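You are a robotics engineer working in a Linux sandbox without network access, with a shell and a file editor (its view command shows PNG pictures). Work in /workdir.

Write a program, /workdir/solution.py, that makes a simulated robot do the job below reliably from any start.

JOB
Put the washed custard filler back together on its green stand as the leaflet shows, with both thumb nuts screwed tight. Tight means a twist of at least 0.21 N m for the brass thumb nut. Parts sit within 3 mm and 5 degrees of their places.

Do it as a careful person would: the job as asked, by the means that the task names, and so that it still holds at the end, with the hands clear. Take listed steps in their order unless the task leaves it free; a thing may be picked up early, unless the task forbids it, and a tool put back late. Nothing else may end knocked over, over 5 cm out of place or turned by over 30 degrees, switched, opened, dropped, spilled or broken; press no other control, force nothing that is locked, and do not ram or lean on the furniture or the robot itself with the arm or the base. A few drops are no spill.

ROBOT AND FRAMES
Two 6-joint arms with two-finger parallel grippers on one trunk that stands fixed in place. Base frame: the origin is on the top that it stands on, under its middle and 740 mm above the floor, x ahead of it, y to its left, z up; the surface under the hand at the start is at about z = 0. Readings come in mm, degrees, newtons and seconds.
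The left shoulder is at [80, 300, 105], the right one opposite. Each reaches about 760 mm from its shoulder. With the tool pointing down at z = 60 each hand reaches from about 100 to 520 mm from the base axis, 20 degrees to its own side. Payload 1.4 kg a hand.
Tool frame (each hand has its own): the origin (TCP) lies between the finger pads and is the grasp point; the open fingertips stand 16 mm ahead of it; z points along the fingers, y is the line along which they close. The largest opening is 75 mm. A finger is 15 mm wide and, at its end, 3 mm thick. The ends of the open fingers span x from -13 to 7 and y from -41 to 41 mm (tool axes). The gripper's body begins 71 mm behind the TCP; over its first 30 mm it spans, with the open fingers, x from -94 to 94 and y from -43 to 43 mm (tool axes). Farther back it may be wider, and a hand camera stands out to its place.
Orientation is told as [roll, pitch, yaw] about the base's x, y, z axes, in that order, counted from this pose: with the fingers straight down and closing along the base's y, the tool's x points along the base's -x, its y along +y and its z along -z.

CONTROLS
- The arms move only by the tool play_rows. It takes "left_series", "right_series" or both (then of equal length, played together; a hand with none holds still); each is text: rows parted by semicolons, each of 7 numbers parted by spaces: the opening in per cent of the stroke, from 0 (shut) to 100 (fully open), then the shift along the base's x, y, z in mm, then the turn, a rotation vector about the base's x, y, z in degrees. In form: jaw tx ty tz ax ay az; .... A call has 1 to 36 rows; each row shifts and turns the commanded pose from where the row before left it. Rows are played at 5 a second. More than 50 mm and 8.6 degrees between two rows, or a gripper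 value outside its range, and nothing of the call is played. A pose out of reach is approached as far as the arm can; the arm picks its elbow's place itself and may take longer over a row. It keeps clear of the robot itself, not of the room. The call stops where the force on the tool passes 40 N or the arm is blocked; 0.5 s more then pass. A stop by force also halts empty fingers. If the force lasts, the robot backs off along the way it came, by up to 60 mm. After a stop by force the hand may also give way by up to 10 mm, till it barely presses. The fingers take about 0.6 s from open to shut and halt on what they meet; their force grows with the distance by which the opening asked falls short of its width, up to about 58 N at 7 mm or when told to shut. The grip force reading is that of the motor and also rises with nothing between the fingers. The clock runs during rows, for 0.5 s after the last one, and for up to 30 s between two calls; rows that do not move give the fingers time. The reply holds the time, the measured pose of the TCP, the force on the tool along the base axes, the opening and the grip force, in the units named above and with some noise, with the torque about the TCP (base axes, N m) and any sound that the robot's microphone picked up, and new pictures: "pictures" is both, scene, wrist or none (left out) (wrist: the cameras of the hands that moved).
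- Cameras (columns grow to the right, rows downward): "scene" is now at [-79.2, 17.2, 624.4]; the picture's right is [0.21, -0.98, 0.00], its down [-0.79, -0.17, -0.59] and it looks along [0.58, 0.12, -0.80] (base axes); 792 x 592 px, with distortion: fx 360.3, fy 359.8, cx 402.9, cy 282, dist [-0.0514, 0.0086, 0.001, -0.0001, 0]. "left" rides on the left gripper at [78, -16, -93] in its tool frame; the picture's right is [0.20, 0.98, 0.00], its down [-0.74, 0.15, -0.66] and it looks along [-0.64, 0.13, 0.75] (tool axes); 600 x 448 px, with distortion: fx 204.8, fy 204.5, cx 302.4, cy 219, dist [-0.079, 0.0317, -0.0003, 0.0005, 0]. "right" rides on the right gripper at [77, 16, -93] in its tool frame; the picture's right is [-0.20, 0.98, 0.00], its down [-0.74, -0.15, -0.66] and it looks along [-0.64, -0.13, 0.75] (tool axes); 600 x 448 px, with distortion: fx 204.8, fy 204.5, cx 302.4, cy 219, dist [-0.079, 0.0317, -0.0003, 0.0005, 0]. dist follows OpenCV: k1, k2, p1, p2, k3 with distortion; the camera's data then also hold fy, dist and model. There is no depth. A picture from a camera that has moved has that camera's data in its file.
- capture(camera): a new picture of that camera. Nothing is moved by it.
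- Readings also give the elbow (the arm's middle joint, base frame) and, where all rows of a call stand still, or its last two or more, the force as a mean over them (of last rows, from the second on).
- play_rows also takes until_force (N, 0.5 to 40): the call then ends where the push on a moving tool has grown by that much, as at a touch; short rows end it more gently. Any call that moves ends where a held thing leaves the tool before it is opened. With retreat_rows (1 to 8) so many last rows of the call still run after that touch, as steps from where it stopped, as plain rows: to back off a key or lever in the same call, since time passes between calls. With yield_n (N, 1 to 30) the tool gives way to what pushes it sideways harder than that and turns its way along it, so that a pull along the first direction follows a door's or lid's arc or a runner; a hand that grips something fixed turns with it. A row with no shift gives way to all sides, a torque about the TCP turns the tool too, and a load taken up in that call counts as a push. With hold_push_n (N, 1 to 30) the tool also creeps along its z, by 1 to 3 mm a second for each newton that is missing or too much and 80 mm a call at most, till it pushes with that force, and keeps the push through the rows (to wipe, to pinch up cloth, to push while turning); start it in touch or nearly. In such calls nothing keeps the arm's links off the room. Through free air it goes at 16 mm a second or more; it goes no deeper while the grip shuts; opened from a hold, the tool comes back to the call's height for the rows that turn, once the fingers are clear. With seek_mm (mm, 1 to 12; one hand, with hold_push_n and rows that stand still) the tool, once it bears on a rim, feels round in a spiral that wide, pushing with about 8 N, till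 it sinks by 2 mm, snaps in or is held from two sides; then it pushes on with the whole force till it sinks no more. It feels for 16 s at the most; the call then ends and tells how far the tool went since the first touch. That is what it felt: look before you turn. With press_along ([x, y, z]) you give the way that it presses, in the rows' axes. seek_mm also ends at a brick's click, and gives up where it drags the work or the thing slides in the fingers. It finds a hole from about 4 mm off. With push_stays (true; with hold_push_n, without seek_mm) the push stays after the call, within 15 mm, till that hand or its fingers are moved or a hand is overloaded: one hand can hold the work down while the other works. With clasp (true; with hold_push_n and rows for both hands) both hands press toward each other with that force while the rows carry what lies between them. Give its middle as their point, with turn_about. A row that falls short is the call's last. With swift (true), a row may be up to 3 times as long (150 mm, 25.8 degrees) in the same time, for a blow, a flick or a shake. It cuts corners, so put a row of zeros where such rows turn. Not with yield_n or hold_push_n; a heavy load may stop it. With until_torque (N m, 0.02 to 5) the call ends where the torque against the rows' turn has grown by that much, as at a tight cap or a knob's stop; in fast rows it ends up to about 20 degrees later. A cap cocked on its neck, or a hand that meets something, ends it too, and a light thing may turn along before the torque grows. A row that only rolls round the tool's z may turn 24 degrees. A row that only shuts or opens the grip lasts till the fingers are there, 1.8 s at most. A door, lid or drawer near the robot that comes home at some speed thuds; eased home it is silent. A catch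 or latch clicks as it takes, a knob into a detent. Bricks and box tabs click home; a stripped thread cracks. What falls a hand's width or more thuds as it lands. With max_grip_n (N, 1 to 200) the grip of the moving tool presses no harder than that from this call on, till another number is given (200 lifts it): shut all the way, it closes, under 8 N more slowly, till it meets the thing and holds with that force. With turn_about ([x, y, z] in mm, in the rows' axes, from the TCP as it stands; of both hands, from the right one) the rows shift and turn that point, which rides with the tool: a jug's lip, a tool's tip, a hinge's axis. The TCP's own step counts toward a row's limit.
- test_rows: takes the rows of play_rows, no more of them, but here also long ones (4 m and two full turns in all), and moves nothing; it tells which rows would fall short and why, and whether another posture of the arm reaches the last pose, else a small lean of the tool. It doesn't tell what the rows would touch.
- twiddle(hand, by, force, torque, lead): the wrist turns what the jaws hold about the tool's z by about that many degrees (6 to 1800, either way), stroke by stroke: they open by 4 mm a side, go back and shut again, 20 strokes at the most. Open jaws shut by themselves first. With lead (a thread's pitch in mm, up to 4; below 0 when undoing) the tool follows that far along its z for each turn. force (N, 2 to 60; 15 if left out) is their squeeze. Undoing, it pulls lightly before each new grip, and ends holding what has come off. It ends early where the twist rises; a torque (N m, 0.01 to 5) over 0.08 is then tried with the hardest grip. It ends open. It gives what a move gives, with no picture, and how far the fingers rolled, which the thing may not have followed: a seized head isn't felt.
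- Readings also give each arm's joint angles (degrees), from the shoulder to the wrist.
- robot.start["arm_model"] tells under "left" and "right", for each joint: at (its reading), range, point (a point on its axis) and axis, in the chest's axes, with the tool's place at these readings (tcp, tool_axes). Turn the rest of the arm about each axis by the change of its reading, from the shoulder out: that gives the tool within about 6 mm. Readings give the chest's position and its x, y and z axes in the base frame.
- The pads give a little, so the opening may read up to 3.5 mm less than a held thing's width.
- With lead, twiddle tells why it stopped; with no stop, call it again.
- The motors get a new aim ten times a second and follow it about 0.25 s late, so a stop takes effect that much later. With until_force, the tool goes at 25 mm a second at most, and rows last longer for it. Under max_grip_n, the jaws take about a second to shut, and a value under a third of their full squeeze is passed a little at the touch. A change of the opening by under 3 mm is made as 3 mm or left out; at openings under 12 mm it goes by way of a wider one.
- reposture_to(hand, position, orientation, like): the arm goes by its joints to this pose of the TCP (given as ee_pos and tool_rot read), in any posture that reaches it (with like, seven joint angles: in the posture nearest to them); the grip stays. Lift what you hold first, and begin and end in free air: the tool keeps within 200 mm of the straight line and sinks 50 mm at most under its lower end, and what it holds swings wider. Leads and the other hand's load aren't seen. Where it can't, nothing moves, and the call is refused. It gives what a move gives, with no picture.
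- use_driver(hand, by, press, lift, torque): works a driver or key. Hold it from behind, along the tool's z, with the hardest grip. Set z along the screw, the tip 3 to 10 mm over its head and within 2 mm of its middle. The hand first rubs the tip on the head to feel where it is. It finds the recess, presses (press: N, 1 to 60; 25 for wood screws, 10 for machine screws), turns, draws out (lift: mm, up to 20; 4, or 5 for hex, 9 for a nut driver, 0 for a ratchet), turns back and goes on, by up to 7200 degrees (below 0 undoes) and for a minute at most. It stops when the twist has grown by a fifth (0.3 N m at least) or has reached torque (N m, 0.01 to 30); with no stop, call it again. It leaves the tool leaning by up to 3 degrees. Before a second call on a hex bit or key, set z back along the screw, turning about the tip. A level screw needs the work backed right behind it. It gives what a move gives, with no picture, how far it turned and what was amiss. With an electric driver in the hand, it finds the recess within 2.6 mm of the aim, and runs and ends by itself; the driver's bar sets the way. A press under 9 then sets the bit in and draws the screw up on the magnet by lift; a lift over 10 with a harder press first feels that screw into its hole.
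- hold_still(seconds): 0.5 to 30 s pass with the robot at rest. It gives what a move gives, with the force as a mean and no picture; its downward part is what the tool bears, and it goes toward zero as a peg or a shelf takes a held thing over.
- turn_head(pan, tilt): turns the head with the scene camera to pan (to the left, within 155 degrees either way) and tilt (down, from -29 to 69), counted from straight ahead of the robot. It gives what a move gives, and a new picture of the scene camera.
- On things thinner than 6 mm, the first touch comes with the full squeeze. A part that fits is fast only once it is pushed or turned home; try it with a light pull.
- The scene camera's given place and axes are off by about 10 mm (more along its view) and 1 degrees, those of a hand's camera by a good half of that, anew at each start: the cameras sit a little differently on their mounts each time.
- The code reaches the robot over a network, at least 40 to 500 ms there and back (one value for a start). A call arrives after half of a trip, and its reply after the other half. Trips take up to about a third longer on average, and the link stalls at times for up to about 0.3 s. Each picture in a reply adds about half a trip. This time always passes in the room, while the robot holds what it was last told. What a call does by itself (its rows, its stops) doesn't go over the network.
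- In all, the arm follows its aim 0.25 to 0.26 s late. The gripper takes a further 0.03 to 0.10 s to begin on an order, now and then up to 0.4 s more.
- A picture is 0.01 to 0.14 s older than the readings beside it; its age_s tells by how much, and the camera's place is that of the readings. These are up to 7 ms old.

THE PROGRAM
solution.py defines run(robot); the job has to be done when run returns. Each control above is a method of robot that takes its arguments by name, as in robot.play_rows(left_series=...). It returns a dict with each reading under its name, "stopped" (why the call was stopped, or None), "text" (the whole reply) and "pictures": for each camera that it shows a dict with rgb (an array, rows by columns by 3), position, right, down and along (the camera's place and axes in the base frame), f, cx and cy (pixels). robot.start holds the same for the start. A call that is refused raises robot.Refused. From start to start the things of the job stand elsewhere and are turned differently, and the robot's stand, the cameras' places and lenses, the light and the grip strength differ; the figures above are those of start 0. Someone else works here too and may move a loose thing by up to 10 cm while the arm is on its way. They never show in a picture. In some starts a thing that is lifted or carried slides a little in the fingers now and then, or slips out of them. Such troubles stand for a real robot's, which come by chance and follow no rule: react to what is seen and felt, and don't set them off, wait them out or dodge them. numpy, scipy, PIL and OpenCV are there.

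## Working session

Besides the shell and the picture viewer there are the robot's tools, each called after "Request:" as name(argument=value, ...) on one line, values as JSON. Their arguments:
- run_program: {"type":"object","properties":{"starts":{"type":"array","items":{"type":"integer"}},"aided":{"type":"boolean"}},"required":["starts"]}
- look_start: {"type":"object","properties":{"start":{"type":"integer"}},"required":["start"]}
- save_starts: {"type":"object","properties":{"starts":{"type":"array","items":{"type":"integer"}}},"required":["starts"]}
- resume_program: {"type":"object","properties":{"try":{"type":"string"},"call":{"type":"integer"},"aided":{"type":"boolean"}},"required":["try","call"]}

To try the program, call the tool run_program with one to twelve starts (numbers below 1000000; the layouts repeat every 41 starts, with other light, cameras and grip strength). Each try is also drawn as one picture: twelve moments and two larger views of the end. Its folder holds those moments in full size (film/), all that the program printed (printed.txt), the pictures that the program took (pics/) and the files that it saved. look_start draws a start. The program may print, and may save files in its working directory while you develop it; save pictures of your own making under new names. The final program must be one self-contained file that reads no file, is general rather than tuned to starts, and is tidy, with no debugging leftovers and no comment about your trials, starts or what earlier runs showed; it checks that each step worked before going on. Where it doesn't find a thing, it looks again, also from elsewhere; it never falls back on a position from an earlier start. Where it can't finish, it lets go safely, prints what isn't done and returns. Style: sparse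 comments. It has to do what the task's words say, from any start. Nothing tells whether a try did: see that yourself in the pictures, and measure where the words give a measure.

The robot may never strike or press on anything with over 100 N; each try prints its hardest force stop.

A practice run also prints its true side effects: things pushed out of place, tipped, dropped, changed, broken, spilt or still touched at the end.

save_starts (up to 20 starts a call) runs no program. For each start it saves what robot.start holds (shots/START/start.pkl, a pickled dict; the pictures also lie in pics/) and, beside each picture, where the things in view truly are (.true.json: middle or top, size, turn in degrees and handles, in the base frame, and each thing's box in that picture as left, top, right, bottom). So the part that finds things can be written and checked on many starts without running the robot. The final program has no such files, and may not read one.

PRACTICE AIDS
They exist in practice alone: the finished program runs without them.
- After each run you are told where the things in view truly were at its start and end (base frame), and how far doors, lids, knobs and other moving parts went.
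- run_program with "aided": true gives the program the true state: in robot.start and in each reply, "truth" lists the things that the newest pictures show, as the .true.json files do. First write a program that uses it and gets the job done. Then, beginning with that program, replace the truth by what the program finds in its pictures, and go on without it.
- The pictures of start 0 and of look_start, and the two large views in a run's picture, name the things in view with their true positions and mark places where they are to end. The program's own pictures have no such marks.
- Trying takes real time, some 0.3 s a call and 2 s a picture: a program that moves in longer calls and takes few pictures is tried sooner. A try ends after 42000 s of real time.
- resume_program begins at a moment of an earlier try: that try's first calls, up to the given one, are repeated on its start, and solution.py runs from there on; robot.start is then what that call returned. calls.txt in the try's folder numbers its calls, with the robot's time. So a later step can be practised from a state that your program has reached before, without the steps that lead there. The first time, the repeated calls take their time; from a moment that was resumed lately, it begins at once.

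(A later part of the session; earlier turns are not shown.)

```bash
cd /workdir && cat src/p3_vision.py src/p4_rig.py
```

```text
# ---------------------------------------------------------------- vision

# log red/green, log blue/green and log brightness against the table: middle, then half width.
COLOURS = {
    'green': ((-.47, -.15, -1.15), (.26, .17, .8)), 'blue': ((-.6, .58, -.7), (.35, .33, .8)),
    'red': ((1.15, -.25, -1.5), (.6, .35, 1.)), 'walnut': ((.43, -.42, -1.1), (.15, .2, .6)),
    'beech': ((.26, -.39, -.55), (.11, .15, .55)), 'brass': ((.38, -.85, -1.15), (.28, .4, .85)),
    'amber': ((.2, -.48, -.45), (.15, .38, .55)), 'steel': ((.05, -.11, -.55), (.07, .075, .45)),
    'black': ((0, 0, -2.3), (.25, .25, 1.05)),
}


def blur(image, sigma):
    return cv2.GaussianBlur(image, (0, 0), sigma)


def sample(image, u):
    u = u.astype(np.float32)
    return cv2.remap(image, u[..., 0], u[..., 1], cv2.INTER_LINEAR, borderMode=cv2.BORDER_REPLICATE)


class View:
    """A picture, the camera's pose, and the bodies (shape, pose) that may hide things in it."""

    def __init__(self, picture, M, bodies=()):
        self.pose, self.bodies = M, list(bodies)
        self.focal = np.array([picture['f'], picture['fy']])
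        self.middle = np.array([picture['cx'], picture['cy']])
        self.lens = np.array(picture['dist'], float)
        self.image = blur(np.asarray(picture['rgb'])[..., :3].astype(np.float32), .6)
        self.maps = {}

    def project(self, X):
        c = apply(inverse(self.pose), X)
        p = c[..., :2] / c[..., 2:].clip(1e-3)
        x, y = p[..., 0], p[..., 1]
        r = np.minimum(x * x + y * y, 5)
        k1, k2, p1, p2, k3 = self.lens
        g = 1 + r * (k1 + r * (k2 + r * k3))
        bent = x * g + 2 * p1 * x * y + p2 * (r + 2 * x * x), y * g + p1 * (r + 2 * y * y) + 2 * p2 * x * y
        return np.stack(bent, -1) * self.focal + self.middle

    def frames(self, X, border=5):
        u = self.project(X)
        return ((u > border) & (u < np.array(self.image.shape[1::-1]) - 1 - border)).all(-1)

    def shows(self, X):
        ok = self.frames(X)
        for shape, M in self.bodies:
            if ok.any():
                local = inverse(M)
                ok[ok] = ~shape.hides(apply(local, X[ok]), apply(local, self.pose[:3, 3]), .6)
        return ok

    def normals(self, X, D):
        u = self.project(X)
        t = self.project(X + .05 * D) - u
        return u, t[:, ::-1] * [1, -1] / (length(t)[:, None] + 1e-9)

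    def cached(self, key, make):
        if key not in self.maps:
            self.maps[key] = make()
        return self.maps[key]

    def tones(self):
        L = np.log(self.image + 6)
        some = L[::4, ::4].reshape(-1, 3)
        bright = some[(np.ptp(some, axis=1) < .25) & (some[:, 1] >= np.percentile(some[:, 1], 60))]
        L -= np.median(bright if len(bright) > 50 else some, 0)
        return np.dstack([L[..., 0] - L[..., 1], L[..., 2] - L[..., 1], L[..., 1]])

    def likeness(self, colour):
        tones = self.cached('tones', self.tones)
        if colour == 'white':
            small = np.uint8(self.image[::3, ::3, 1].clip(0, 255))
            around = cv2.resize(cv2.medianBlur(small, 25), tones.shape[1::-1])
            brighter = np.log((self.image[..., 1] + 6) / (around + 6.))
            return np.float32((brighter / .12).clip(0, 1) * (length(tones[..., :2]) < .1))
        middle, width = np.float32(COLOURS[colour])
        return 1 / (1 + np.square((tones - middle) / width).sum(2) ** 3)

    def tint(self, colour, sigma):
        return self.cached((colour, sigma), lambda: blur(self.cached(colour, lambda: self.likeness(colour)), sigma))

    def directions(self):
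        """Edge direction as a doubled angle, of length near 1 on a clear edge."""
        L = np.log(self.image + 25)
        gx, gy = cv2.Sobel(L, -1, 1, 0) / 8, cv2.Sobel(L, -1, 0, 1) / 8
        xx, yy, xy = (gx * gx).sum(2), (gy * gy).sum(2), (gx * gy).sum(2)
        return np.dstack([xx - yy, 2 * xy]) / (xx + yy + .02 ** 2)[..., None]

    def grain(self, sigma):
        return self.cached(sigma, lambda: blur(self.cached('directions', self.directions), sigma))

    def nearest_edges(self, u, n, reach):
        """Signed distance along n to the edge nearest each pixel u, and a weight for it."""
        t = np.arange(-reach - 1, reach + 1.01, .5)
        across = u[:, None] + t[:, None] * n[:, None]
        along = (n[:, ::-1] * [1, -1])[:, None]
        profile = sum(sample(self.image, across + k * along) for k in (-1, 0, 1)) / 3
        slope = length(profile[:, 2:] - profile[:, :-2])
        a, b, c = slope[:, :-2], slope[:, 1:-1], slope[:, 2:]
        at = t[2:-2] + .25 * (a - c) / np.minimum(a - 2 * b + c, -1e-6)
        weight = ((b >= a) & (b > c)) * b * b / (b * b + 60)
        best = np.arange(len(u)), (weight * np.exp(-(t[2:-2] / reach) ** 2)).argmax(1)
        return np.where(weight[best] > 0, at[best], 0), weight[best]


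def visible_edges(view, shape, M):
    curves = shape.outline(apply(inverse(M), view.pose[:3, 3]))
    X, D = apply(M, curves[:, :3]), curves[:, 3:] @ M[:3, :3].T
    seen = view.shows(X)
    return X[seen], D[seen], seen.mean() if len(seen) else 0.


def colour_probes(view, shape, M):
    """Points that should show the shape's colour, and points around them that should not."""
    eye, P = apply(inverse(M), view.pose[:3, 3]), shape.painted.probes
    inside = shape.painted.hides(2 * P - eye, eye)
    usable = view.shows(apply(M, P))
    if shape.painted is not shape:
        usable &= ~shape.hides(P + 25 * (eye - P) / length(eye - P)[:, None], eye)
    return apply(M, P[usable & inside]), apply(M, P[usable & ~inside])


def rate(view, shape, M, nudges=np.zeros((1, 6)), sigma=.5):
    """For each nudge of M: how well the edges match, how well the colour does, and the share in sight."""
    turns = turn(nudges[:, 3:]).transpose(0, 2, 1)

    def pixels(X):
        return view.project((X - M[:3, 3]) @ turns + M[:3, 3] + nudges[:, None, :3])

    X, D, share = visible_edges(view, shape, M)
    edge, colour = np.zeros((2, len(nudges)))
    if len(X) < 6:
        return edge, colour, 0.
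    skip = len(X) // 160 + 1 if len(nudges) > 1 else 1
    X, n = X[::skip], view.normals(X[::skip], D[::skip])[1]
    doubled = np.c_[n[:, 0] ** 2 - n[:, 1] ** 2, 2 * n[:, 0] * n[:, 1]]
    edge = (sample(view.grain(sigma), pixels(X)) * doubled).sum(2).mean(1)
    if shape.colour:
        for points, sign in zip(colour_probes(view, shape, M), (1, -.6)):
            if len(points):
                colour += sign * sample(view.tint(shape.colour, sigma), pixels(points)).mean(1)
    return edge, colour, share


def search(views, shape, M, cov, count=400, rounds=4):
    """The best matching pose near M, by narrowing rounds of random tries."""
    start, loose = M, np.linalg.inv(cov)
    scale = max(view.focal[0] / length(view.pose[:3, 3] - M[:3, 3]) for view in views)
    for _ in range(rounds):
        blurred = scale * (np.sqrt(np.trace(cov[:3, :3])) + np.radians(np.sqrt(cov[5, 5])) * shape.radius / 2) / 5
        sigma = min((.5, 1, 2, 4), key=lambda s: abs(np.log(s / blurred)))
        nudges = RNG.multivariate_normal(np.zeros(6), cov, count)
        nudges[0] = 0
        away = nudges + offset(M, start)
        score, total = -.002 * (away @ loose * away).sum(1), 0.
        rated = [rate(view, shape, M, nudges, sigma) for view in views]
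        total = sum(share for _, _, share in rated) + 1e-6
        score += sum((edge + .6 * colour) * share for edge, colour, share in rated) / total
        best = nudges[np.argsort(-score)[:max(6, count // 40)]]
        M, cov = nudge(M, (best[0] + best.mean(0)) / 2), np.cov(best.T) + cov / 12
    return M


def fit(views, shape, M, prior, cov, reaches=(4, 3, 2, 2)):
    """Refines M on the edges, given a prior pose; also returns what the pictures alone tell of it."""
    loose, known = np.linalg.inv(cov), np.zeros((6, 6))
    for reach in reaches:
        rows = [np.zeros((0, 8))]
        for view in views:
            X, D, _ = visible_edges(view, shape, M)
            if len(X):
                u, n = view.normals(X, D)
                slope = np.stack([((view.project(X + .01 * e) - u) * n).sum(1) for e in np.eye(3)], 1) / .01
                rows.append(np.c_[slope, np.radians(np.cross(X - M[:3, 3], slope)),
                                  np.transpose(view.nearest_edges(u, n, reach))])
        rows = np.vstack(rows)
        J, miss, weight = rows[:, :6], rows[:, 6], rows[:, 7]
        d = np.zeros(6)
        for width in reach * np.array([1, .5, .3, .25, .25]):
            w = weight / (1 + ((miss - J @ d) / width) ** 2) / .8 ** 2
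            known = J.T @ (J * w[:, None])
            d = np.linalg.solve(known + loose, J.T @ (w * miss) + loose @ offset(prior, M))
        M = nudge(M, d)
    return M, known


def quality(views, shape, M):
    """Edge match, colour match, and the greatest share in sight."""
    rated = np.array([[*np.ravel(r[:2]), r[2]] for r in (rate(view, shape, M) for view in views)])
    weight = rated[:, 2] ** 2 + 1e-9
    return (*(weight @ rated[:, :2] / weight.sum()), rated[:, 2].max())


def locate(views, shape, M, cov, **effort):
    return fit(views, shape, search(views, shape, M, cov, **effort), M, cov)[0]


def patches(view, colour, height, size, count):
    """Places (x, y, yaw) where an oblong of this colour and size may lie at this height."""
    cell = 2 if colour == 'white' else 4
    x, y = np.mgrid[-60:760:cell, -700:860:cell].astype(float)
    grid = np.dstack([x, y, 0 * x + height])
    long = size[1] > 60
    yaws, heat = np.arange(0, 180, 6) if long else np.zeros(1), []
    if colour == 'white':
        tones = sample(view.cached('tones', view.tones), view.project(grid))
        bright, bore = (cv2.morphologyEx(tones[..., 2], kind, cv2.getStructuringElement(cv2.MORPH_ELLIPSE, (n, n)))
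                        for kind, n in ((cv2.MORPH_TOPHAT, 23), (cv2.MORPH_BLACKHAT, 9)))
        pale = blur(np.float32((length(tones[..., :2]) < .12) & (tones[..., 2] > -1)), 4) ** 3
        heat = [(blur(bright.clip(0, .4), 4) + blur(bore.clip(0, .5), 1.5)) * pale * view.frames(grid)]
    else:
        top = np.float32(sample(view.tint(colour, 1), view.project(grid)) * view.frames(grid))
        n = int(np.hypot(*size) / 2 / cell) + 4
        square = np.dstack([*np.mgrid[-n:n + 1, -n:n + 1] * cell, np.zeros((2 * n + 1,) * 2)])
        for yaw in yaws:
            out = (abs(square @ about(2, yaw))[..., :2] - np.divide(size, 2)).max(2)
            core, rim = out <= 0, (out > 3) & (out < 15)
            heat.append(cv2.filter2D(top, -1, np.float32(core / core.sum() - .8 * rim / rim.sum())))
    best, heat = np.argmax(heat, 0), np.float32(np.max(heat, 0))
    peaks = (heat >= cv2.dilate(heat, np.ones((9, 9)))) & (heat > .1)
    if not long:
        peaks[peaks] = view.shows(grid[peaks])
    order = np.argsort(-heat[peaks])[:count]
    return np.c_[x[peaks], y[peaks], yaws[best[peaks]]][order]


# ---------------------------------------------------------------- calibration

class Calibration:
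    """Kalman filter over each arm's joint offsets, their drift, backlash, camera mount and base, over the
    scene camera's mount, and over the stand's pose."""

    SCENE, STAND = slice(60, 66), slice(66, 72)
    DRIFT = np.array([.04, .12, .12, .12, .06, .06])

    def __init__(self):
        arm = [1.2, 1.2, 1.2, 3, 3, 3, *self.DRIFT, .06, .03, .03, .03, .04, .04,
               5, 3.5, 5.5, .5, .5, .5, 8, 8, 5, .8, .8, .1]
        self.P = spread(*arm, *arm, 10, 10, 15, 1.2, 1.2, 1.2, 40, 40, .1, .03, .03, 8)
        self.x = np.zeros(72)
        for side in SIDES.values():
            self.x[self.block(side, 2)] = .2, .06, .06, .06, .1, .1
        self.origin = pose()

    @staticmethod
    def block(side, k):
        start = 15 * (1 - side) + 6 * k
        return slice(start, start + 6)

    def error(self, side, pull, x=None):
        fixed, drift, backlash = ((self.x if x is None else x)[self.block(side, k)] for k in range(3))
        return fixed + drift - backlash * pull

    def mount(self, side, x=None):
        return nudge(MOUNTS[side], (self.x if x is None else x)[self.block(side, 3)])

    def base(self, side, x=None):
        foot = pose([60, 300 * side, 0])
        return nudge(foot, (self.x if x is None else x)[self.block(side, 4)]) @ inverse(foot)

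    def stand(self, x=None):
        return nudge(self.origin, (self.x if x is None else x)[self.STAND])

    def moved(self, side, degrees):
        keep, block = np.exp(-degrees / 60), self.block(side, 1)
        self.x[block] *= keep
        self.P[block] *= keep
        self.P[:, block] *= keep
        self.P[block, block] += spread(*self.DRIFT) * (1 - keep ** 2)

    def loosen(self, shift, spin):
        self.P[self.STAND, self.STAND] += spread(shift, shift, 0, 0, 0, spin)

    def linearise(self, model, x):
        M = model(x)
        return M, np.transpose([offset(model(x + .01 * e), M) / .01 for e in np.eye(len(x))])

    def measure(self, view, shape, eye, thing, least=.45):
        """Fits the shape, whose pose is thing(x), in a view from eye(x), and learns from it."""
        view.pose = eye(self.x)

        def model(x):
            return view.pose @ inverse(eye(x)) @ thing(x)

        expected, H = self.linearise(model, self.x)
        floor = spread(.1, .1, .1, .04, .04, .04)
        cov = H @ self.P @ H.T + floor
        wide = np.trace(cov[:3, :3]) > 3 ** 2
        for effort in (1, 3) if wide else (0, 1):
            M = search([view], shape, expected, cov * (1.5 if wide else 9), 900 * effort, 6) if effort else expected
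            M, known = fit([view], shape, M, expected, 9 * cov, (4, 3, 2, 2) if effort else (3, 2, 2))
            edge, _, share = quality([view], shape, M)
            miss = offset(M, expected)
            if edge > least and share > .12 and miss @ np.linalg.solve(9 * cov, miss) < 12:
                break
        else:
            return False
        noise = np.linalg.inv(known + np.linalg.inv(9 * cov)) + floor
        x = self.x
        for _ in range(3 if wide else 1):
            predicted, H = self.linearise(model, x) if x is not self.x else (expected, H)
            gain = self.P @ H.T @ np.linalg.inv(H @ self.P @ H.T + noise)
            x = self.x + gain @ (offset(M, predicted) + H @ (x - self.x))
        self.x, self.P = x, self.P - gain @ H @ self.P
        self.P = (self.P + self.P.T) / 2
        view.pose = eye(self.x)
        return True


# ---------------------------------------------------------------- arms

WEIGHTS = {'plate': 1.5, 'gasket': .5, 'bar': .6}


class Trouble(Exception):
    pass


class Arm:
    """Moves in joint space and feeds forward the sag and friction that it learns per joint."""

    SLACK = np.array([.35, 1.05, 1.25, .9, .65, .85])
    STIFFNESS = np.array([1.4, 1.4, 1.4, .17, .17, .087])

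    def __init__(self, robot, name, calibration):
        self.robot, self.name, self.side, self.calibration = robot, name, SIDES[name], calibration
        self.lag = np.c_[np.zeros(6), self.SLACK]
        self.lag_cov = np.array([spread(.6, .2 * slack) for slack in self.SLACK])
        self.jaw, self.held, self.grip, self.taken = 75., None, None, None
        self.read(robot.start)
        self.aim = self.q.copy()

    def read(self, reply):
        self.reply = reply
        R = Rotation.from_euler('xyz', reply[self.name + '_tool_rot'], degrees=True).as_matrix()
        self.q = joints(self.side, pose(reply[self.name + '_ee_pos'], R @ FLIP))
        self.opening = reply[self.name + '_opening']
        self.force = np.array(reply[self.name + '_ft_force'])
        self.moment = np.array(reply[self.name + '_moment'])

    def pull(self):
        return (self.aim - self.q) / self.SLACK

    def angles(self):
        return self.q + self.calibration.error(self.side, self.pull())

    def tool(self):
        return self.reach(self.angles())

    def reach(self, q):
        return self.calibration.base(self.side) @ forward(self.side, q)

    def solve(self, M):
        return joints(self.side, inverse(self.calibration.base(self.side)) @ M)

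    def limits(self):
        shift = self.calibration.error(self.side, 0) - self.lag[:, 0]
        return Q_MIN + shift, Q_MAX + shift

    def room(self, q):
        low, high = self.limits()
        return np.nan_to_num(np.minimum(q - low, high - q).min(-1), nan=-90)

    def within(self, q):
        low, high = self.limits()
        return q.clip(low + 2, high - 2)

    def outward(self, X):
        d = (X - [60, 300 * self.side, 0]) * [1, 1, 0]
        return d / length(d)[..., None]

    def leaned(self, tools, angles, pivot, sideways):
        """Tool poses leaned outward about a point of the tool; if sideways, only along the line of the grip."""
        R = tools[:, :3, :3]
        point = tools[:, :3, 3] + R @ pivot
        way = self.outward(point)
        if sideways:
            way = R[:, :, 1] * np.sign((R[:, :, 1] * way).sum(1))[:, None]
        tools = tools.copy()
        tools[:, :3, :3] = turn(np.cross(way, UP) * np.reshape(angles, (-1, 1))) @ R
        tools[:, :3, 3] = point - tools[:, :3, :3] @ pivot
        return tools

    def eased(self, M, most, pivot=PAD, sideways=False):
        """M, leaned as little as it takes to be in reach."""
        angles = np.arange(0, most + .1, .5)
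        tools = self.leaned(np.tile(M, (len(angles), 1, 1)), angles, pivot, sideways)
        return tools[self.room(self.solve(tools)).clip(None, 2).argmax()]

    def span(self):
        return self.opening if self.held else self.jaw

    def hand(self, M, opening):
        return [(fingers(round(opening)), M), (palm(self.side), M), (camera(self.side), M)]

    def bodies(self, q=None, opening=None):
        *frames, M = self.calibration.base(self.side) @ links(self.side, self.angles() if q is None else q)
        return self.hand(M, self.opening if opening is None else opening) + list(zip(LINKS, frames))

    def play(self, aims=(), still=0, jaws=None, picture=False, **options):
        """Sends joint aims as rows; tells whether they all ran."""
        rows, before, start = [], self.aim, self.q
        aims = np.clip([*aims, *[aims[-1] if len(aims) else self.aim] * still], Q_MIN, Q_MAX)
        for aim, jaw in zip(aims, [self.jaw] * len(aims) if jaws is None else jaws):
            d = offset(forward(self.side, aim), forward(self.side, before))
            n = int(max(length(d[:3]) / 44, length(d[3:]) / 7.8)) + 1
            between = [forward(self.side, q) for q in np.linspace(before, aim, n + 1)]
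            rows += [np.r_[jaw / .75, offset(b, a)] for a, b in zip(between, between[1:])]
            before, self.jaw = aim, jaw
        self.aim, ran = before, True
        while rows and ran:
            text = ';'.join(' '.join(f'{v:.4f}' for v in row) for row in rows[:36])
            rows = rows[36:]
            self.read(self.robot.play_rows(**{self.name + '_series': text}, **options,
                                           pictures='wrist' if picture and not rows else 'none'))
            ran = not self.reply['stopped'] and not any('out of reach' in key for key in self.reply)
        if not ran:
            self.aim = self.q.copy()
        self.calibration.moved(self.side, abs(self.q - start).max())
        self.lag_cov[:, 0, 0] += min(abs(self.q - start).max() / 60, .5) ** 2 * np.array([.1, 1, 1, .6, .3, .1])
        return ran

    def aims(self, path, push=0., twist=0.):
        """Aims that make the joints follow a path of true angles, and the way each goes last."""
        path = np.asarray(path)
        steps = np.diff(np.vstack([self.angles(), path]), axis=0)
        ways = np.sign(steps) * (abs(steps) > .012)
        for k in range(1, len(ways)):
            ways[k] = np.where(ways[k], ways[k], ways[k - 1])
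        loads = np.broadcast_arrays(push, twist, path[:, 0])[:2]
        lead = self.lag[:, 0] + self.lag[:, 1] * ways + [self.bend(*row) for row in zip(path, *loads)]
        return path - self.calibration.error(self.side, lead / self.SLACK) + lead, ways[-1]

    def bend(self, q, push=0., twist=0.):
        """How far the aims must lead to carry the load, push down (N) and twist about the vertical (N m)."""
        point, lift = pose(PAD), -push
        if self.held:
            point, lift = self.grip @ pose(self.held.shape.centre), lift + WEIGHTS.get(self.held.kind, 0)
        if not (lift or twist):
            return np.zeros(6)
        M = forward(self.side, q) @ point
        J = np.array([offset(forward(self.side, q + .01 * e) @ point, M) for e in np.eye(6)]) / .01
        return (np.degrees(J[:, 2]) * lift / 1000 + J[:, 5] * twist) / self.STIFFNESS

    def follow(self, path, still=1, **options):
        """Follows a path through free air and learns from where the joints come to rest."""
        aims, ways = self.aims(path)
        sag = self.bend(path[-1])
        travel = abs(np.diff(np.vstack([self.angles(), path]), axis=0)).sum(0)
        if not self.play(aims, still, **options):
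            return False
        for j in np.flatnonzero((travel > .5) & (ways != 0)):
            h, P = np.array([1, ways[j]]), self.lag_cov[j]
            gain = P @ h / (h @ P @ h + .13 ** 2)
            self.lag[j] += gain * (self.aim[j] - self.q[j] - sag[j] - h @ self.lag[j])
            self.lag_cov[j] = P - np.outer(gain, h @ P) + spread(.04, .02)
        self.lag[:, 1] = self.lag[:, 1].clip(.4 * self.SLACK, 2 * self.SLACK)
        return True

    def straight(self, A, B, step):
        d = offset(B, A)
        n = int(max(length(d[:3]), 3 * length(d[3:])) / step) + 1
        path = self.solve(np.array([nudge(A, d * k) for k in np.linspace(0, 1, n + 1)[1:]]))
        if self.room(path).min() < -3:
            raise Trouble('a straight move is out of reach')
        return path

    def swing(self, stops):
        """A path through joint-space stops that starts and ends gently."""
        stops = np.array(stops)
        cost = [max(*abs(b - a) / 6, length(offset(forward(self.side, b), forward(self.side, a))[:3]) / 32, 1e-3)
                for a, b in zip(stops, stops[1:])]
        along = np.r_[0, np.cumsum(cost)]
        t = np.linspace(0, 1, int(1.3 * along[-1]) + 4)[1:]
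        t = (.35 * t + .65 * t * t * (3 - 2 * t)) * along[-1]
        return np.transpose([np.interp(t, along, column) for column in stops.T])

    def run_up(self, M):
        """Joint angles from which every joint comes onto M the way that it goes on downwards."""
        goal = self.solve(M)
        down = self.solve(shifted(M, -5 * UP)) - goal
        return goal - np.where(abs(down) > .05, np.sign(down), 1) * np.maximum(abs(down), .7), goal

    def settle(self, M, tolerance, point=(0, 0, 8), tries=4, picture=False):
        """Brings the tool to M, coming from above, till the given points of it are near enough."""
        point = np.atleast_2d(point)
        for _ in range(tries):
            start, goal = self.run_up(M)
            if not self.room(goal) > -3:
                raise Trouble('a place is out of reach')
            back = np.linspace(self.angles(), start, int(abs(start - self.angles()).max() / 1.5) + 3)[1:]
            self.follow([*back, *np.linspace(start, goal, 6)], picture=picture)
            miss = apply(self.tool(), point) - apply(M, point)
            if length(miss[:, :2]).max() < tolerance and abs(miss[:, 2]).max() < 1 + tolerance:
                return True
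        return False

    def set_jaw(self, opening, force=200, picture=False):
        self.jaw = opening
        self.play(still=3, max_grip_n=force, picture=picture)

    def picture(self):
        if self.name not in self.reply.get('pictures', {}):
            self.play(still=1, picture=True)
        return self.reply['pictures'][self.name]

    def eye(self):
        """The camera's present pose as a function of the calibration."""
        q, pull, known = self.q, self.pull(), self.calibration
        side = self.side
        return lambda x: known.base(side, x) @ forward(side, q + known.error(side, pull, x)) @ known.mount(side, x)

    def relax(self):
        """Takes back the part of the aim that presses on something."""
        rest = self.q + self.lag[:, 0] + self.bend(self.q)
        rest += np.clip(self.aim - rest, -.5 * self.lag[:, 1], .5 * self.lag[:, 1])
        self.play(np.linspace(self.aim, rest, int(abs(rest - self.aim).max() / 2) + 2)[1:])

    def shift(self, M, step=1.5, still=1, **options):
        """Moves straight to M where something may be touched on the way."""
        return self.play(self.aims(self.straight(self.tool(), M, step))[0], still, **options)
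```

```bash
cd /workdir && cat src/p5_world.py src/p6_plan.py
```

```text
# ---------------------------------------------------------------- what is where

# Kind: how many, height of its foot, height and size of its coloured patch, least edge and colour match.
KINDS = {
    'gasket': (1, 16, 20, (52, 272), .6, .5), 'plate': (1, 16, 22, (52, 272), .52, .4),
    'rack': (1, 0, 40, (111, 200), .5, .5), 'bar': (1, 3, 15, (28, 200), .5, .35),
    'valve': (3, 24, 55, (18, 18), .33, .3), 'piston': (3, 0, 25, (44, 44), .48, .45),
    'barrel': (3, 0, 31, (48, 48), .5, .5), 'nut': (2, 0, 12, (28, 28), .7, .4),
    'nozzle': (3, 0, 51, (32, 32), .52, .35),
}
STRIPS = ('gasket', 'plate', 'bar')
# How far each kind is tipped over in the ways that it can come to rest.
ATTITUDES = {'gasket': (0,), 'plate': (0,), 'rack': (0,), 'bar': (0, 90, 45, -45), 'valve': (0, 88, 180),
             'piston': (0, 80, 110), 'barrel': (0, 90), 'nut': (0, 90, 180), 'nozzle': (0, 78, 180)}


def lying(kind, tilt):
    """The pose of a part that rests on z = 0, tipped so far, with its middle over the origin."""
    shape, R = SHAPES[kind], about(1, tilt)
    return pose([*-(R @ shape.centre)[:2], -(shape.corners @ R[2]).min()], R)


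class Part:
    def __init__(self, kind, M, match=0.):
        self.kind, self.shape, self.pose, self.match = kind, SHAPES[kind], M, match
        self.seat = self.arm = None
        self.seen_from, self.failed = np.inf, []

    def middle(self):
        return apply(self.pose, self.shape.centre)


class Obstacles:
    """Bodies (shape, pose) or (shape, pose, extra room to be left)."""

    def __init__(self, bodies):
        self.shapes = [body[0] for body in bodies]
        self.local = np.array([inverse(body[1]) for body in bodies])
        self.room = np.array([sum(body[2:]) for body in bodies])
        self.low, self.high = (np.array([getattr(s, end) for s in self.shapes]) for end in ('low', 'high'))

    def gap(self, bodies, enough=30., floor=True):
        """The least distance of the bodies from these obstacles and from the table."""
        least = enough
        for shape, M in bodies:
            if floor:
                least = min(least, apply(M, shape.corners)[:, 2].min())
            c = (self.local @ M @ np.r_[shape.centre, 1])[:, :3]
            for k in np.flatnonzero(length(c - c.clip(self.low, self.high)) - shape.radius < max(least, 0) + self.room):
                X, reach = apply(self.local[k] @ M, shape.surface()), max(least, 0) + self.room[k]
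                X = X[((X > self.low[k] - reach) & (X < self.high[k] + reach)).all(1)]
                if len(X):
                    least = min(least, self.shapes[k].gap(X).min() - self.room[k])
        return least


class World:
    def __init__(self, robot):
        self.robot, self.calibration = robot, Calibration()
        self.arms = [Arm(robot, name, self.calibration) for name in SIDES]
        self.parts, self.fixtures = [], {}
        self.has_stand, self.bound = False, 470.

    def bodies(self, skip=(), stand=True):
        """Everything known but the arms' moving links."""
        M = self.calibration.stand()
        for part in self.parts:
            if part.seat is not None:
                part.pose = M @ part.seat
            elif part.arm:
                part.pose = part.arm.tool() @ part.arm.grip
        return [*((PEDESTAL, self.calibration.base(side) @ pose([60, 300 * side, 0])) for side in SIDES.values()), *self.fixtures.values(),
                *[(STAND, M)] * (stand and self.has_stand), *((p.shape, p.pose) for p in self.parts if p not in skip)]

    def obstacles(self, arm, skip=(), other_at=None):
        """What an arm has to keep off, with the room that the robot's own guard asks for."""
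        other = self.arms[arm is self.arms[0]].bodies(other_at)
        things = [(shape, M, 20 * (shape is PEDESTAL)) for shape, M in self.bodies([arm.held, *skip])]
        return [*things, *((*body, 35) for body in other), (MAST, pose(), 14), (WALL, pose([300, self.bound, 0]))]

    def keep_bound(self):
        """The arms stay within a hand's width of where things are known to stand."""
        self.bound = max([self.bound] + [part.middle()[1] + part.shape.radius / 2 + 52 for part in self.parts])

    def scene_view(self, picture):
        given = pose(picture['position'], Rotation.from_matrix(
            np.transpose([picture[axis] for axis in ('right', 'down', 'along')])).as_matrix())
        view = View(picture, given)
        view.eye = lambda x: given @ nudge(pose(), x[Calibration.SCENE])
        view.own, view.blurred = [body for arm in self.arms for body in arm.bodies()], True
        return view

    def wrist_view(self, arm):
        view = View(arm.picture(), pose())
        view.eye, view.blurred = arm.eye(), False
        view.pose = view.eye(self.calibration.x)
        view.mounted = [shape for shape, _ in arm.hand(pose(), arm.opening)[:2]]
        view.side, view.own = arm.side, self.arms[arm is self.arms[0]].bodies()
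        return view

    def prepare(self, view, skip=(), stand=True):
        view.pose = view.eye(self.calibration.x)
        view.bodies = view.own + self.bodies(skip, stand)
        if not view.blurred:
            tool = view.pose @ inverse(self.calibration.mount(view.side))
            view.bodies += [(shape, tool) for shape in view.mounted]
        return view

    def gauge_gripper(self, arm):
        known = self.calibration
        return known.measure(View(arm.picture(), pose()), gripper_edges(arm.side, arm.opening),
                             lambda x: known.mount(arm.side, x), lambda x: pose())

    def gauge(self, view):
        known = self.calibration
        return known.measure(self.prepare(view, stand=False), STAND, view.eye, known.stand, .4)

    def find_stand(self, view):
        self.prepare(view, stand=False)
        for x, y, yaw in patches(view, 'green', 8, (70, 280), 3):
            M = locate([view], STAND, pose([x, y, 0], about(2, yaw)), spread(15, 20, 6, .5, .5, 4), count=800)
            if min(quality([view], STAND, M)[:2]) > .45:
                known = self.calibration
                known.origin, known.x[known.STAND] = pose([*M[:2, 3], 0], about(2, heading(M[:3, 0]))), 0
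                known.loosen(30, 6)
                self.has_stand = True
                return self.gauge(view)
        return False

    def find_leaflet(self, view):
        shape, found = LEAFLET, []
        self.fixtures.pop('leaflet', None)
        self.prepare(view)
        for x, y in product(range(450, 700, 50), range(-300, 400, 60)):
            M = search([view], shape, pose([x, y, 0]), spread(20, 25, 1, .3, .3, 2), 150, 3)
            edge, _, share = quality([view], shape, M)
            found.append((edge * min(share, .7), len(found), M))
        score, _, M = max(found)
        if score > .25:
            self.fixtures['leaflet'] = shape, locate([view], shape, M, spread(5, 5, 1, .3, .3, 1))
        return score > .25

    def find_rails(self, views):
        plate = next(part for part in self.parts if part.kind == 'plate')
        for view in views:
            self.prepare(view)
        starts = [pose([*plate.pose[:2, 3], 0], plate.pose[:3, :3] @ about(2, yaw)) for yaw in (0, 180)]
        found = [locate(views, RAILS, M, spread(15, 15, .5, .2, .2, 2)) for M in starts]
        M = max(found, key=lambda M: sum(quality(views, RAILS, M)[:2]))
        if quality(views, RAILS, M)[0] > .4:
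            self.fixtures['rails'] = RAILS, M

    def count(self, kind):
        return sum(part.kind == kind for part in self.parts)

    def missing(self):
        return [kind for kind, (count, *_) in KINDS.items() if self.count(kind) < count]

    def match(self, views, kind, M, expected=False):
        """How well a part of this kind at M fits the pictures; below 1 it is not there."""
        edge, colour, share = quality(views, SHAPES[kind], M)
        edge, colour = edge / KINDS[kind][4], colour / KINDS[kind][5]
        return max(min(edge, (edge + colour) / 2, 1.3 * colour), .8 * edge * expected) * min(1, share / .45)

    def discover(self, view, kind):
        count, foot, height, size = KINDS[kind][:4]
        shape, found = SHAPES[kind], []
        self.prepare(view)
        long = size[1] > 60
        for x, y, yaw in patches(view, shape.colour, height, size, 4 if long else 24):
            if MAST.gap(np.array([[x, y, 0]]))[0] < 15:
                continue
            cov = spread(12, 20, 6, 3 if kind == 'bar' else .5, .5, 4) if long else spread(10, 10, .7, .4, .4, .1)
            M = locate([view], shape, pose([x, y, foot], about(2, yaw)), cov, count=400 if long else 120, rounds=3 + long)
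            found.append(Part(kind, M, self.match([view], kind, M)))
        for part in sorted(found, key=lambda p: -p.match):
            known = [(p.shape, p.pose) for p in self.parts if (p.kind, kind) != ('rack', 'valve')]
            known += self.bodies(self.parts)
            known = Obstacles(known)
            alone = known.gap([(shape, part.pose)], 0, False) > -10 and known.gap([(DOT, pose(part.middle()))], 1, False) > 0
            if part.match > 1 and self.count(kind) < count and alone:
                self.parts.append(part)
                self.keep_bound()

    def refine(self, view, part, sigma):
        """Looks for a loose part near where it was seen; tells whether it is there."""
        self.prepare(view, [p for p in self.parts if p is part or (p.kind, part.kind) == ('valve', 'rack')])
        if part.kind in STRIPS or lean(part.pose) > 20:
            cov = spread(sigma, sigma, 3, 2, 2, max(sigma / 2, 2))
        else:
            cov = spread(sigma, sigma, 1.5, .4, .4, 2 if part.kind == 'rack' else .1)
        M = locate([view], part.shape, part.pose, cov, count=int(40 * sigma) + 100)
        match = self.match([view], part.kind, M, True)
        if match > .9:
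            part.pose, part.match = M, match
        return match > .9

    def review(self, view, reach=330):
        """Improves the loose parts that a hand's picture shows well."""
        for part in self.parts:
            distance = length(part.middle() - view.pose[:3, 3])
            if part.seat is None and part.arm is None and distance < min(reach, part.seen_from + 30):
                if visible_edges(self.prepare(view, [part]), part.shape, part.pose)[2] > .6:
                    if self.refine(view, part, 6):
                        part.seen_from = distance

    def weigh(self, view, arm):
        """Measures how the held part sits in the fingers; tells whether it was seen there."""
        part, tool = arm.held, view.pose @ inverse(self.calibration.mount(arm.side))
        self.prepare(view, [part])
        expected = tool @ arm.taken
        lever = np.eye(6)
        lever[:3, 3:] = np.radians(np.cross(np.eye(3), expected[:3, 3] - apply(tool, PAD)).T)
        lever = lever @ np.kron(np.eye(2), tool[:3, :3])
        snug, slid = (lever @ spread(*s) @ lever.T for s in ((1.2, .4, 1, 1, 2.5, 1), (5, .6, 5, 1.5, 10, 1.5)))
        M = fit([view], part.shape, tool @ arm.grip, expected, snug, (3, 2, 2))[0]
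        N = locate([view], part.shape, tool @ arm.grip, slid, count=600, rounds=5)
        near, far = (quality([view], part.shape, option)[0] for option in (M, N))
        if far > near + .06:
            M, near = N, far
            arm.taken = inverse(tool) @ N
        if near > .3:
            arm.grip = inverse(tool) @ M
        return near > .3

    def seated(self, view, part, seat, proud):
        """Where the part is in the stand's frame, if it is seen on its seat or up to so far above it."""
        self.prepare(view, [part])
        found = []
        for height in np.arange(0, proud + 1, 5.):
            M = self.calibration.stand() @ shifted(seat, height * UP)
            M = locate([view], part.shape, M, spread(.8, .8, 3, 1, 1, .3), count=150, rounds=3)
            found.append((quality([view], part.shape, M)[0], height, M))
        edge, _, M = max(found)
        return inverse(self.calibration.stand()) @ M if edge > .33 else None


# ---------------------------------------------------------------- planning

PARK = np.array([0., -55., 110., 65., 90., 0.])
# Width in the fingers, how low they reach on it, their squeeze, and the height of its foot where it
# meets its guides, where it is let go and where it sits.
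Fit = namedtuple('Fit', 'width reach squeeze entry release seat')
FITS = {
    'gasket': Fit(52, -3, 30, STUD_TOP, 85, SHELF), 'nozzle': Fit(32, 37.5, 25, 84, 73, 48),
    'valve': Fit(18, 24.5, 25, 99, 88, 77.3), 'barrel': Fit(43, 38, 22, 99, 84, 84),
    'plate': Fit(52, -4, 200, STUD_TOP, 146, 146), 'nut': Fit(28, 3.5, 30, STUD_TOP, 159.5, 159.5),
    'piston': Fit(16, 46, 40, 152, 118.6, 118.6), 'bar': Fit(28, 2.5, 50, 205.6, 188.1, 188.1),
}
CLAMPED, PITCH = 152, 1.25
TILTS = (10, 17, 24, 31, 38, 45, 53)
LEAN = 8


def parked(arm):
    return abs(arm.angles() - PARK).max() < 8


def facing(yaw, tilt, roll=0):
    return about(2, yaw) @ about(1, -tilt) @ about(0, roll) @ FLIP


def tip_depth(R):
    """How far the finger ends reach below the pads' middle."""
    return -min((R @ ([x, 0, z] - PAD))[2] for z, xs, _ in FINGER[:3] for x in xs)


def holding(kind, yaw, tilt, along=0):
    """The tool's pose in a part's own frame."""
    R = facing(yaw, tilt)
    return pose([0, along, FITS[kind].reach + min(tip_depth(R), 11.5)] - R @ PAD, R)


def width(kind, grip):
    """The width between the pads of a part whose pose in the tool's frame is grip."""
    return 18 if kind == 'bar' and abs(grip[1, 2]) > .7 else FITS[kind].width


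class Planner:
    def __init__(self, world, arm, skip=(), other_at=None):
        self.world, self.arm = world, arm
        bodies = world.obstacles(arm, skip, other_at)
        self.obstacles, self.for_upper = Obstacles(bodies), Obstacles([b for b in bodies if b[0] is not PEDESTAL])
        self.for_load = Obstacles([body[:2] for body in bodies])

    def gap(self, q, opening, enough=25., fingers_up=0., load=True):
        arm = self.arm
        tips, *rest, upper, fore, wrist = arm.bodies(q, opening)
        hand = [(tips[0], shifted(tips[1], fingers_up * UP)), *rest, wrist]
        least = self.for_upper.gap([upper], self.obstacles.gap([*hand, fore], enough), False)
        if load and arm.held:
            hand.append((arm.held.shape, tips[1] @ arm.grip))
            least = self.for_load.gap(hand[-1:], least)
        return Obstacles([(*upper, 14)]).gap(hand, least, False)

    def passable(self, stops, margin, ends):
        arm = self.arm
        path = np.vstack([np.linspace(a, b, int(abs(b - a).max() / 2.5) + 2)[1:] for a, b in zip(stops, stops[1:])])
        tips = np.array([forward(arm.side, q)[:3, 3] for q in (stops[0], *path)])
        along = np.cumsum(length(np.diff(tips, axis=0)))
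        need = np.minimum(margin, np.minimum(ends[0] + .2 * along, ends[1] + .2 * (along[-1] - along)) - 2)
        return all(self.gap(path[k], arm.span(), need[k] + 1) >= need[k] for k in RNG.permutation(len(path)))

    def route(self, goal, margin=25.):
        arm = self.arm
        start = arm.angles()
        ends = [self.gap(q, arm.span(), margin) for q in (start, goal)]
        options = [[start, goal]]
        for k in range(240):
            raised = np.zeros((2, 6))
            raised[:, 1:4] = RNG.uniform([-45, -35, -20], [5, 30, 15], (2, 3)) * (k + 12) / 150
            raised[:, 4:] = RNG.normal(0, k / 12, (2, 2))
            between = np.array([RNG.uniform(0, .15), RNG.uniform(.85, 1)] if k % 3 else [RNG.uniform(.1, .9)])
            vias = start + np.outer(between, goal - start) + raised[:len(between)]
            options.append([start, *arm.within(vias), goal])
        options.sort(key=lambda stops: length(np.diff(stops, axis=0) * [1, 1, 1, .6, .5, .3]).sum())
        for allowed in (margin, margin / 2, 6):
            for stops in options:
                if self.passable(stops, allowed, ends):
                    return stops
        raise Trouble(f'no free way for the {arm.name} arm')

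    def vantage(self, points, earlier=(), margin=35., distances=(150, 360)):
        """A posture from which the hand's camera sees most of the points, unlike the earlier ones."""
        arm, world = self.arm, self.world
        middle, mount = points.mean(0), world.calibration.mount(arm.side)
        outward, tools = heading(arm.outward(middle)), []
        for yaw, tilt, roll, x, y, far in RNG.uniform((-100, -35, -45, -.6, -.8, distances[0]),
                                                      (100, 50, 45, .6, -.2, distances[1]), (3000, 6)):
            R, ray = facing(outward + yaw, tilt, roll), np.array([x, y, 1])
            tools.append(pose(middle - R @ apply(mount, far * ray / length(ray)), R))
        tools = np.array(tools)
        qs = arm.solve(tools)
        usable = (arm.room(qs) > 4) & (tools[:, 2, 3] > 125)
        view, ranked = View(world.robot.start['pictures'][arm.name], pose()), []
        around = [body for body in world.bodies(stand=False) if body[0].high[2] > 100]
        for M, q in zip(tools[usable][:200], qs[usable]):
            view.pose, view.bodies = M @ mount, arm.hand(M, arm.opening)[:2] + around
            novelty = min([length((q - other) * [1.5, 1.5, 1.5, 1.5, 1, .6]) for other in earlier] + [90])
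            score = view.shows(points).mean() + novelty / 200 - length(view.pose[:3, 3] - middle) / 800
            ranked.append((score, tuple(q)))
        for _, q in sorted(ranked, reverse=True):
            if self.gap(np.array(q), arm.opening, margin + 1) > margin:
                return np.array(q)
        raise Trouble(f'the {arm.name} hand has nowhere to look from')

    def strain(self, tools, rise, kind=None):
        """How awkward each tool pose is, with room to rise from it; inf where out of reach."""
        arm, raised = self.arm, tools + pose(rise * UP) - pose()
        q = arm.solve(tools)
        low, high = arm.room(q), arm.room(arm.solve(raised))
        leaning = arm.room(arm.solve(arm.leaned(raised, LEAN, PAD, kind in STRIPS)))
        cost = (14 - np.minimum(low, high)).clip(0, 30) + abs(q[:, 4] - 90) / 5 + abs(q[:, 5]) / 20
        return np.where((low > 2) & (np.maximum(high, leaning) > 2), cost + 12 * (high < 2), np.inf)

    def crowding(self, M, opening, rise, kind=None):
        """How tight it is round the hand on its way up from M; inf where it would touch."""
        least = 16.
        for z in np.linspace(0, rise, int(rise / 25) + 2):
            q = self.arm.solve(self.arm.eased(shifted(M, z * UP), LEAN, PAD, kind in STRIPS))
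            least = self.gap(q, opening, least, 7., False)
            if not least >= 4:
                return np.inf
        return 120 * (1 / least - 1 / 16)

    def best(self, tools, opening, rise, kind=None, extra=0.):
        """Cost and index of the best of these tool poses."""
        costs, found = self.strain(tools, rise, kind) + extra, (np.inf, None)
        for k in np.argsort(costs):
            if costs[k] >= found[0] - 2:
                break
            cost = costs[k] + self.crowding(tools[k], opening, rise, kind)
            if cost < found[0]:
                found = cost, k
        return found

    def setting(self, kind, grip, places, rise):
        """Cost and index of the best of these poses for a part that is held so."""
        return self.best(places @ inverse(grip), width(kind, grip) + 12, rise, kind)


@lru_cache(maxsize=None)
def strip_holds(kind):
    shape, holds = SHAPES[kind], []
    offsets = {'gasket': (12, 30, 48, 66), 'plate': (12, 28, 44), 'bar': (15, 30, 44, 58)}[kind]
    for tilt, along, yaw, roll in product((-38, -35, -31, -24, -17, 0, 28, 35, *TILTS),
                                          (0, *offsets, *np.negative(offsets)), (-90, 90), (0, -90, 90)):
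        M = pose(shape.centre, about(1, roll)) @ pose(-shape.centre) @ holding(kind, yaw, tilt, along)
        hand = [(palm(1), M), (camera(1), M), (camera(-1), M)]
        if (kind == 'bar' or not roll) and Obstacles([(shape, pose())]).gap(hand, 7, False) > 6:
            holds.append((abs(tilt) + abs(along) / (2 if kind == 'plate' else 5), M))
    return holds


def grasps(part):
    """Families of tool poses on a part, each with a cost; one family holds it the same way."""
    kind, M = part.kind, part.pose
    if kind in STRIPS:
        families = [(cost, [hold]) for cost, hold in strip_holds(kind)]
    elif abs(M[2, 2]) > .9:
        families = [(abs(tilt) + 15 * (tilt < 10), [holding(kind, yaw, tilt + 180 * (M[2, 2] < 0))
                                                    for yaw in range(0, 360, 15)])
                    for tilt in (-38, -31, -22, -12, 0, *TILTS)]
    else:
        families = [(abs(tilt), [holding(kind, heading(M[2, :2]) + yaw, tilt) for yaw in (0, -15, 15, 180, 165, 195)])
                    for tilt in range(-130, 131, 10)]
    for cost, holds in families:
        tools = M @ np.array(holds)
        sunk = np.array([1.2 + tip_depth(T[:3, :3]) - apply(T, PAD)[2] for T in tools]).clip(0)
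        tools[:, 2, 3] += sunk
        usable = (sunk < 10) & (tools[:, 2, 2] < -.5)
        for failed in part.failed:
            usable &= abs(tools - failed)[:, :3, :3].max((1, 2)) > .2
        if usable.any():
            yield cost, tools[usable]


def settings(kind, seat):
    """The poses in which a part sits equally well."""
    return np.array([seat @ pose(R=about(2, yaw)) for yaw in range(0, 360, 180 if kind in STRIPS else 15)])


def plan_move(world, part, places, rise, arms=None):
    """Cost, arm and grasp of the best way to bring the part to one of the places."""
    kind, found = part.kind, (np.inf, None, None)
    for arm in arms or world.arms:
        planner, options = Planner(world, arm, [part], PARK), []
        for cost, tools in grasps(part):
            bound = cost + planner.strain(tools, 40, kind).min()
            if bound < found[0]:
                ends = places @ inverse(part.pose) @ tools[0]
                options.append((bound + planner.strain(ends, rise, kind).min(), cost, tools))
        for bound, cost, tools in sorted(options, key=lambda option: option[0]):
            if bound >= found[0] - 2:
                break
            pick, k = planner.best(tools, width(kind, inverse(tools[0]) @ part.pose) + 18, 40, kind)
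            if k is not None:
                cost += pick + planner.setting(kind, inverse(tools[k]) @ part.pose, places, rise)[0]
                if cost < found[0]:
                    found = cost, arm, tools[k]
    return found


def rests(world, part):
    """Free places to put a part down, the handiest first; each is a set of like poses."""
    kind, shape = part.kind, part.shape
    things = Obstacles([(MAST, pose()), *(body for body in world.bodies([part]) if body[0] is not RAILS)])
    if kind in STRIPS and 'rails' in world.fixtures:
        for yaw, y, x in product((0, -20, 20), (0, -20, 20), (-90, -50, 0, 50)):
            M = world.fixtures['rails'][1] @ pose([x, y, RAILS.high[2]], about(2, yaw))
            if things.gap([(shape, M)], 21, False) > 20:
                yield settings(kind, M)
    things, spots = Obstacles([(MAST, pose()), *world.bodies([part])]), []
    for x, y in product(range(150, 520, 25), range(-300, int(world.bound) - 80, 25)):
        room = things.gap([(DOT, pose([x, y, 10]))], 90, False)
        if room > 50:
            spots.append((length([x - 280, y]) / 6 - room, x, y))
    taken = []
    for _, x, y in sorted(spots):
        if len(taken) < 8 and all(length([x - a, y - b]) > 70 for a, b in taken):
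            taken.append((x, y))
    for tilt, (x, y) in product(ATTITUDES[kind][:1 if kind in STRIPS else 2], taken):
        for yaw in range(0, 360, 30) if tilt or kind in STRIPS else [0]:
            M = pose([x, y, 0], about(2, yaw)) @ lying(kind, tilt)
            if (tilt or kind != 'valve') and things.gap([(shape, M)], 21, False) > 20:
                yield settings(kind, M)


def onward(world, part, stops, places, rise):
    """Whether the part could be brought to one of the places if it were put down at these stops."""
    state = part.pose, part.arm, part.failed
    part.pose, part.arm, part.failed = stops[0], None, []
    cost = plan_move(world, part, places, rise)[0]
    part.pose, part.arm, part.failed = state
    return cost < np.inf


def plan_strokes(world, arm, nut, seat):
    """Sweep, tilt and starting yaw of the widest clockwise stroke that the arm can give a nut on this seat.
    Sweeps are whole facets of the knurl, so that a new grip does not turn the nut."""
    planner, found = Planner(world, arm, [nut], PARK), (0, 0, 0)
    for tilt in TILTS[:6]:
        tools = np.array([seat @ holding('nut', yaw, tilt) for yaw in range(0, -360, -5)])
        low, high = arm.solve(tools), arm.solve(tools + pose(8 * UP) - pose())
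        ok = np.minimum(arm.room(low), arm.room(high)) > 4
        ok[ok] = [planner.gap(q, FITS['nut'].width + 14, 8, 7., False) > 7 for q in low[ok]]
        run = best = 0
        for k, free in enumerate(np.tile(ok, 2)):
            run = (run + 5) * free
            if run > best:
                best, middle = run, run / 2 - 2.5 - 5 * k
        sweep = min((best - 5) // 30 * 30, 120)
        if sweep > found[0]:
            found = sweep, tilt, middle + sweep / 2
    return found
```

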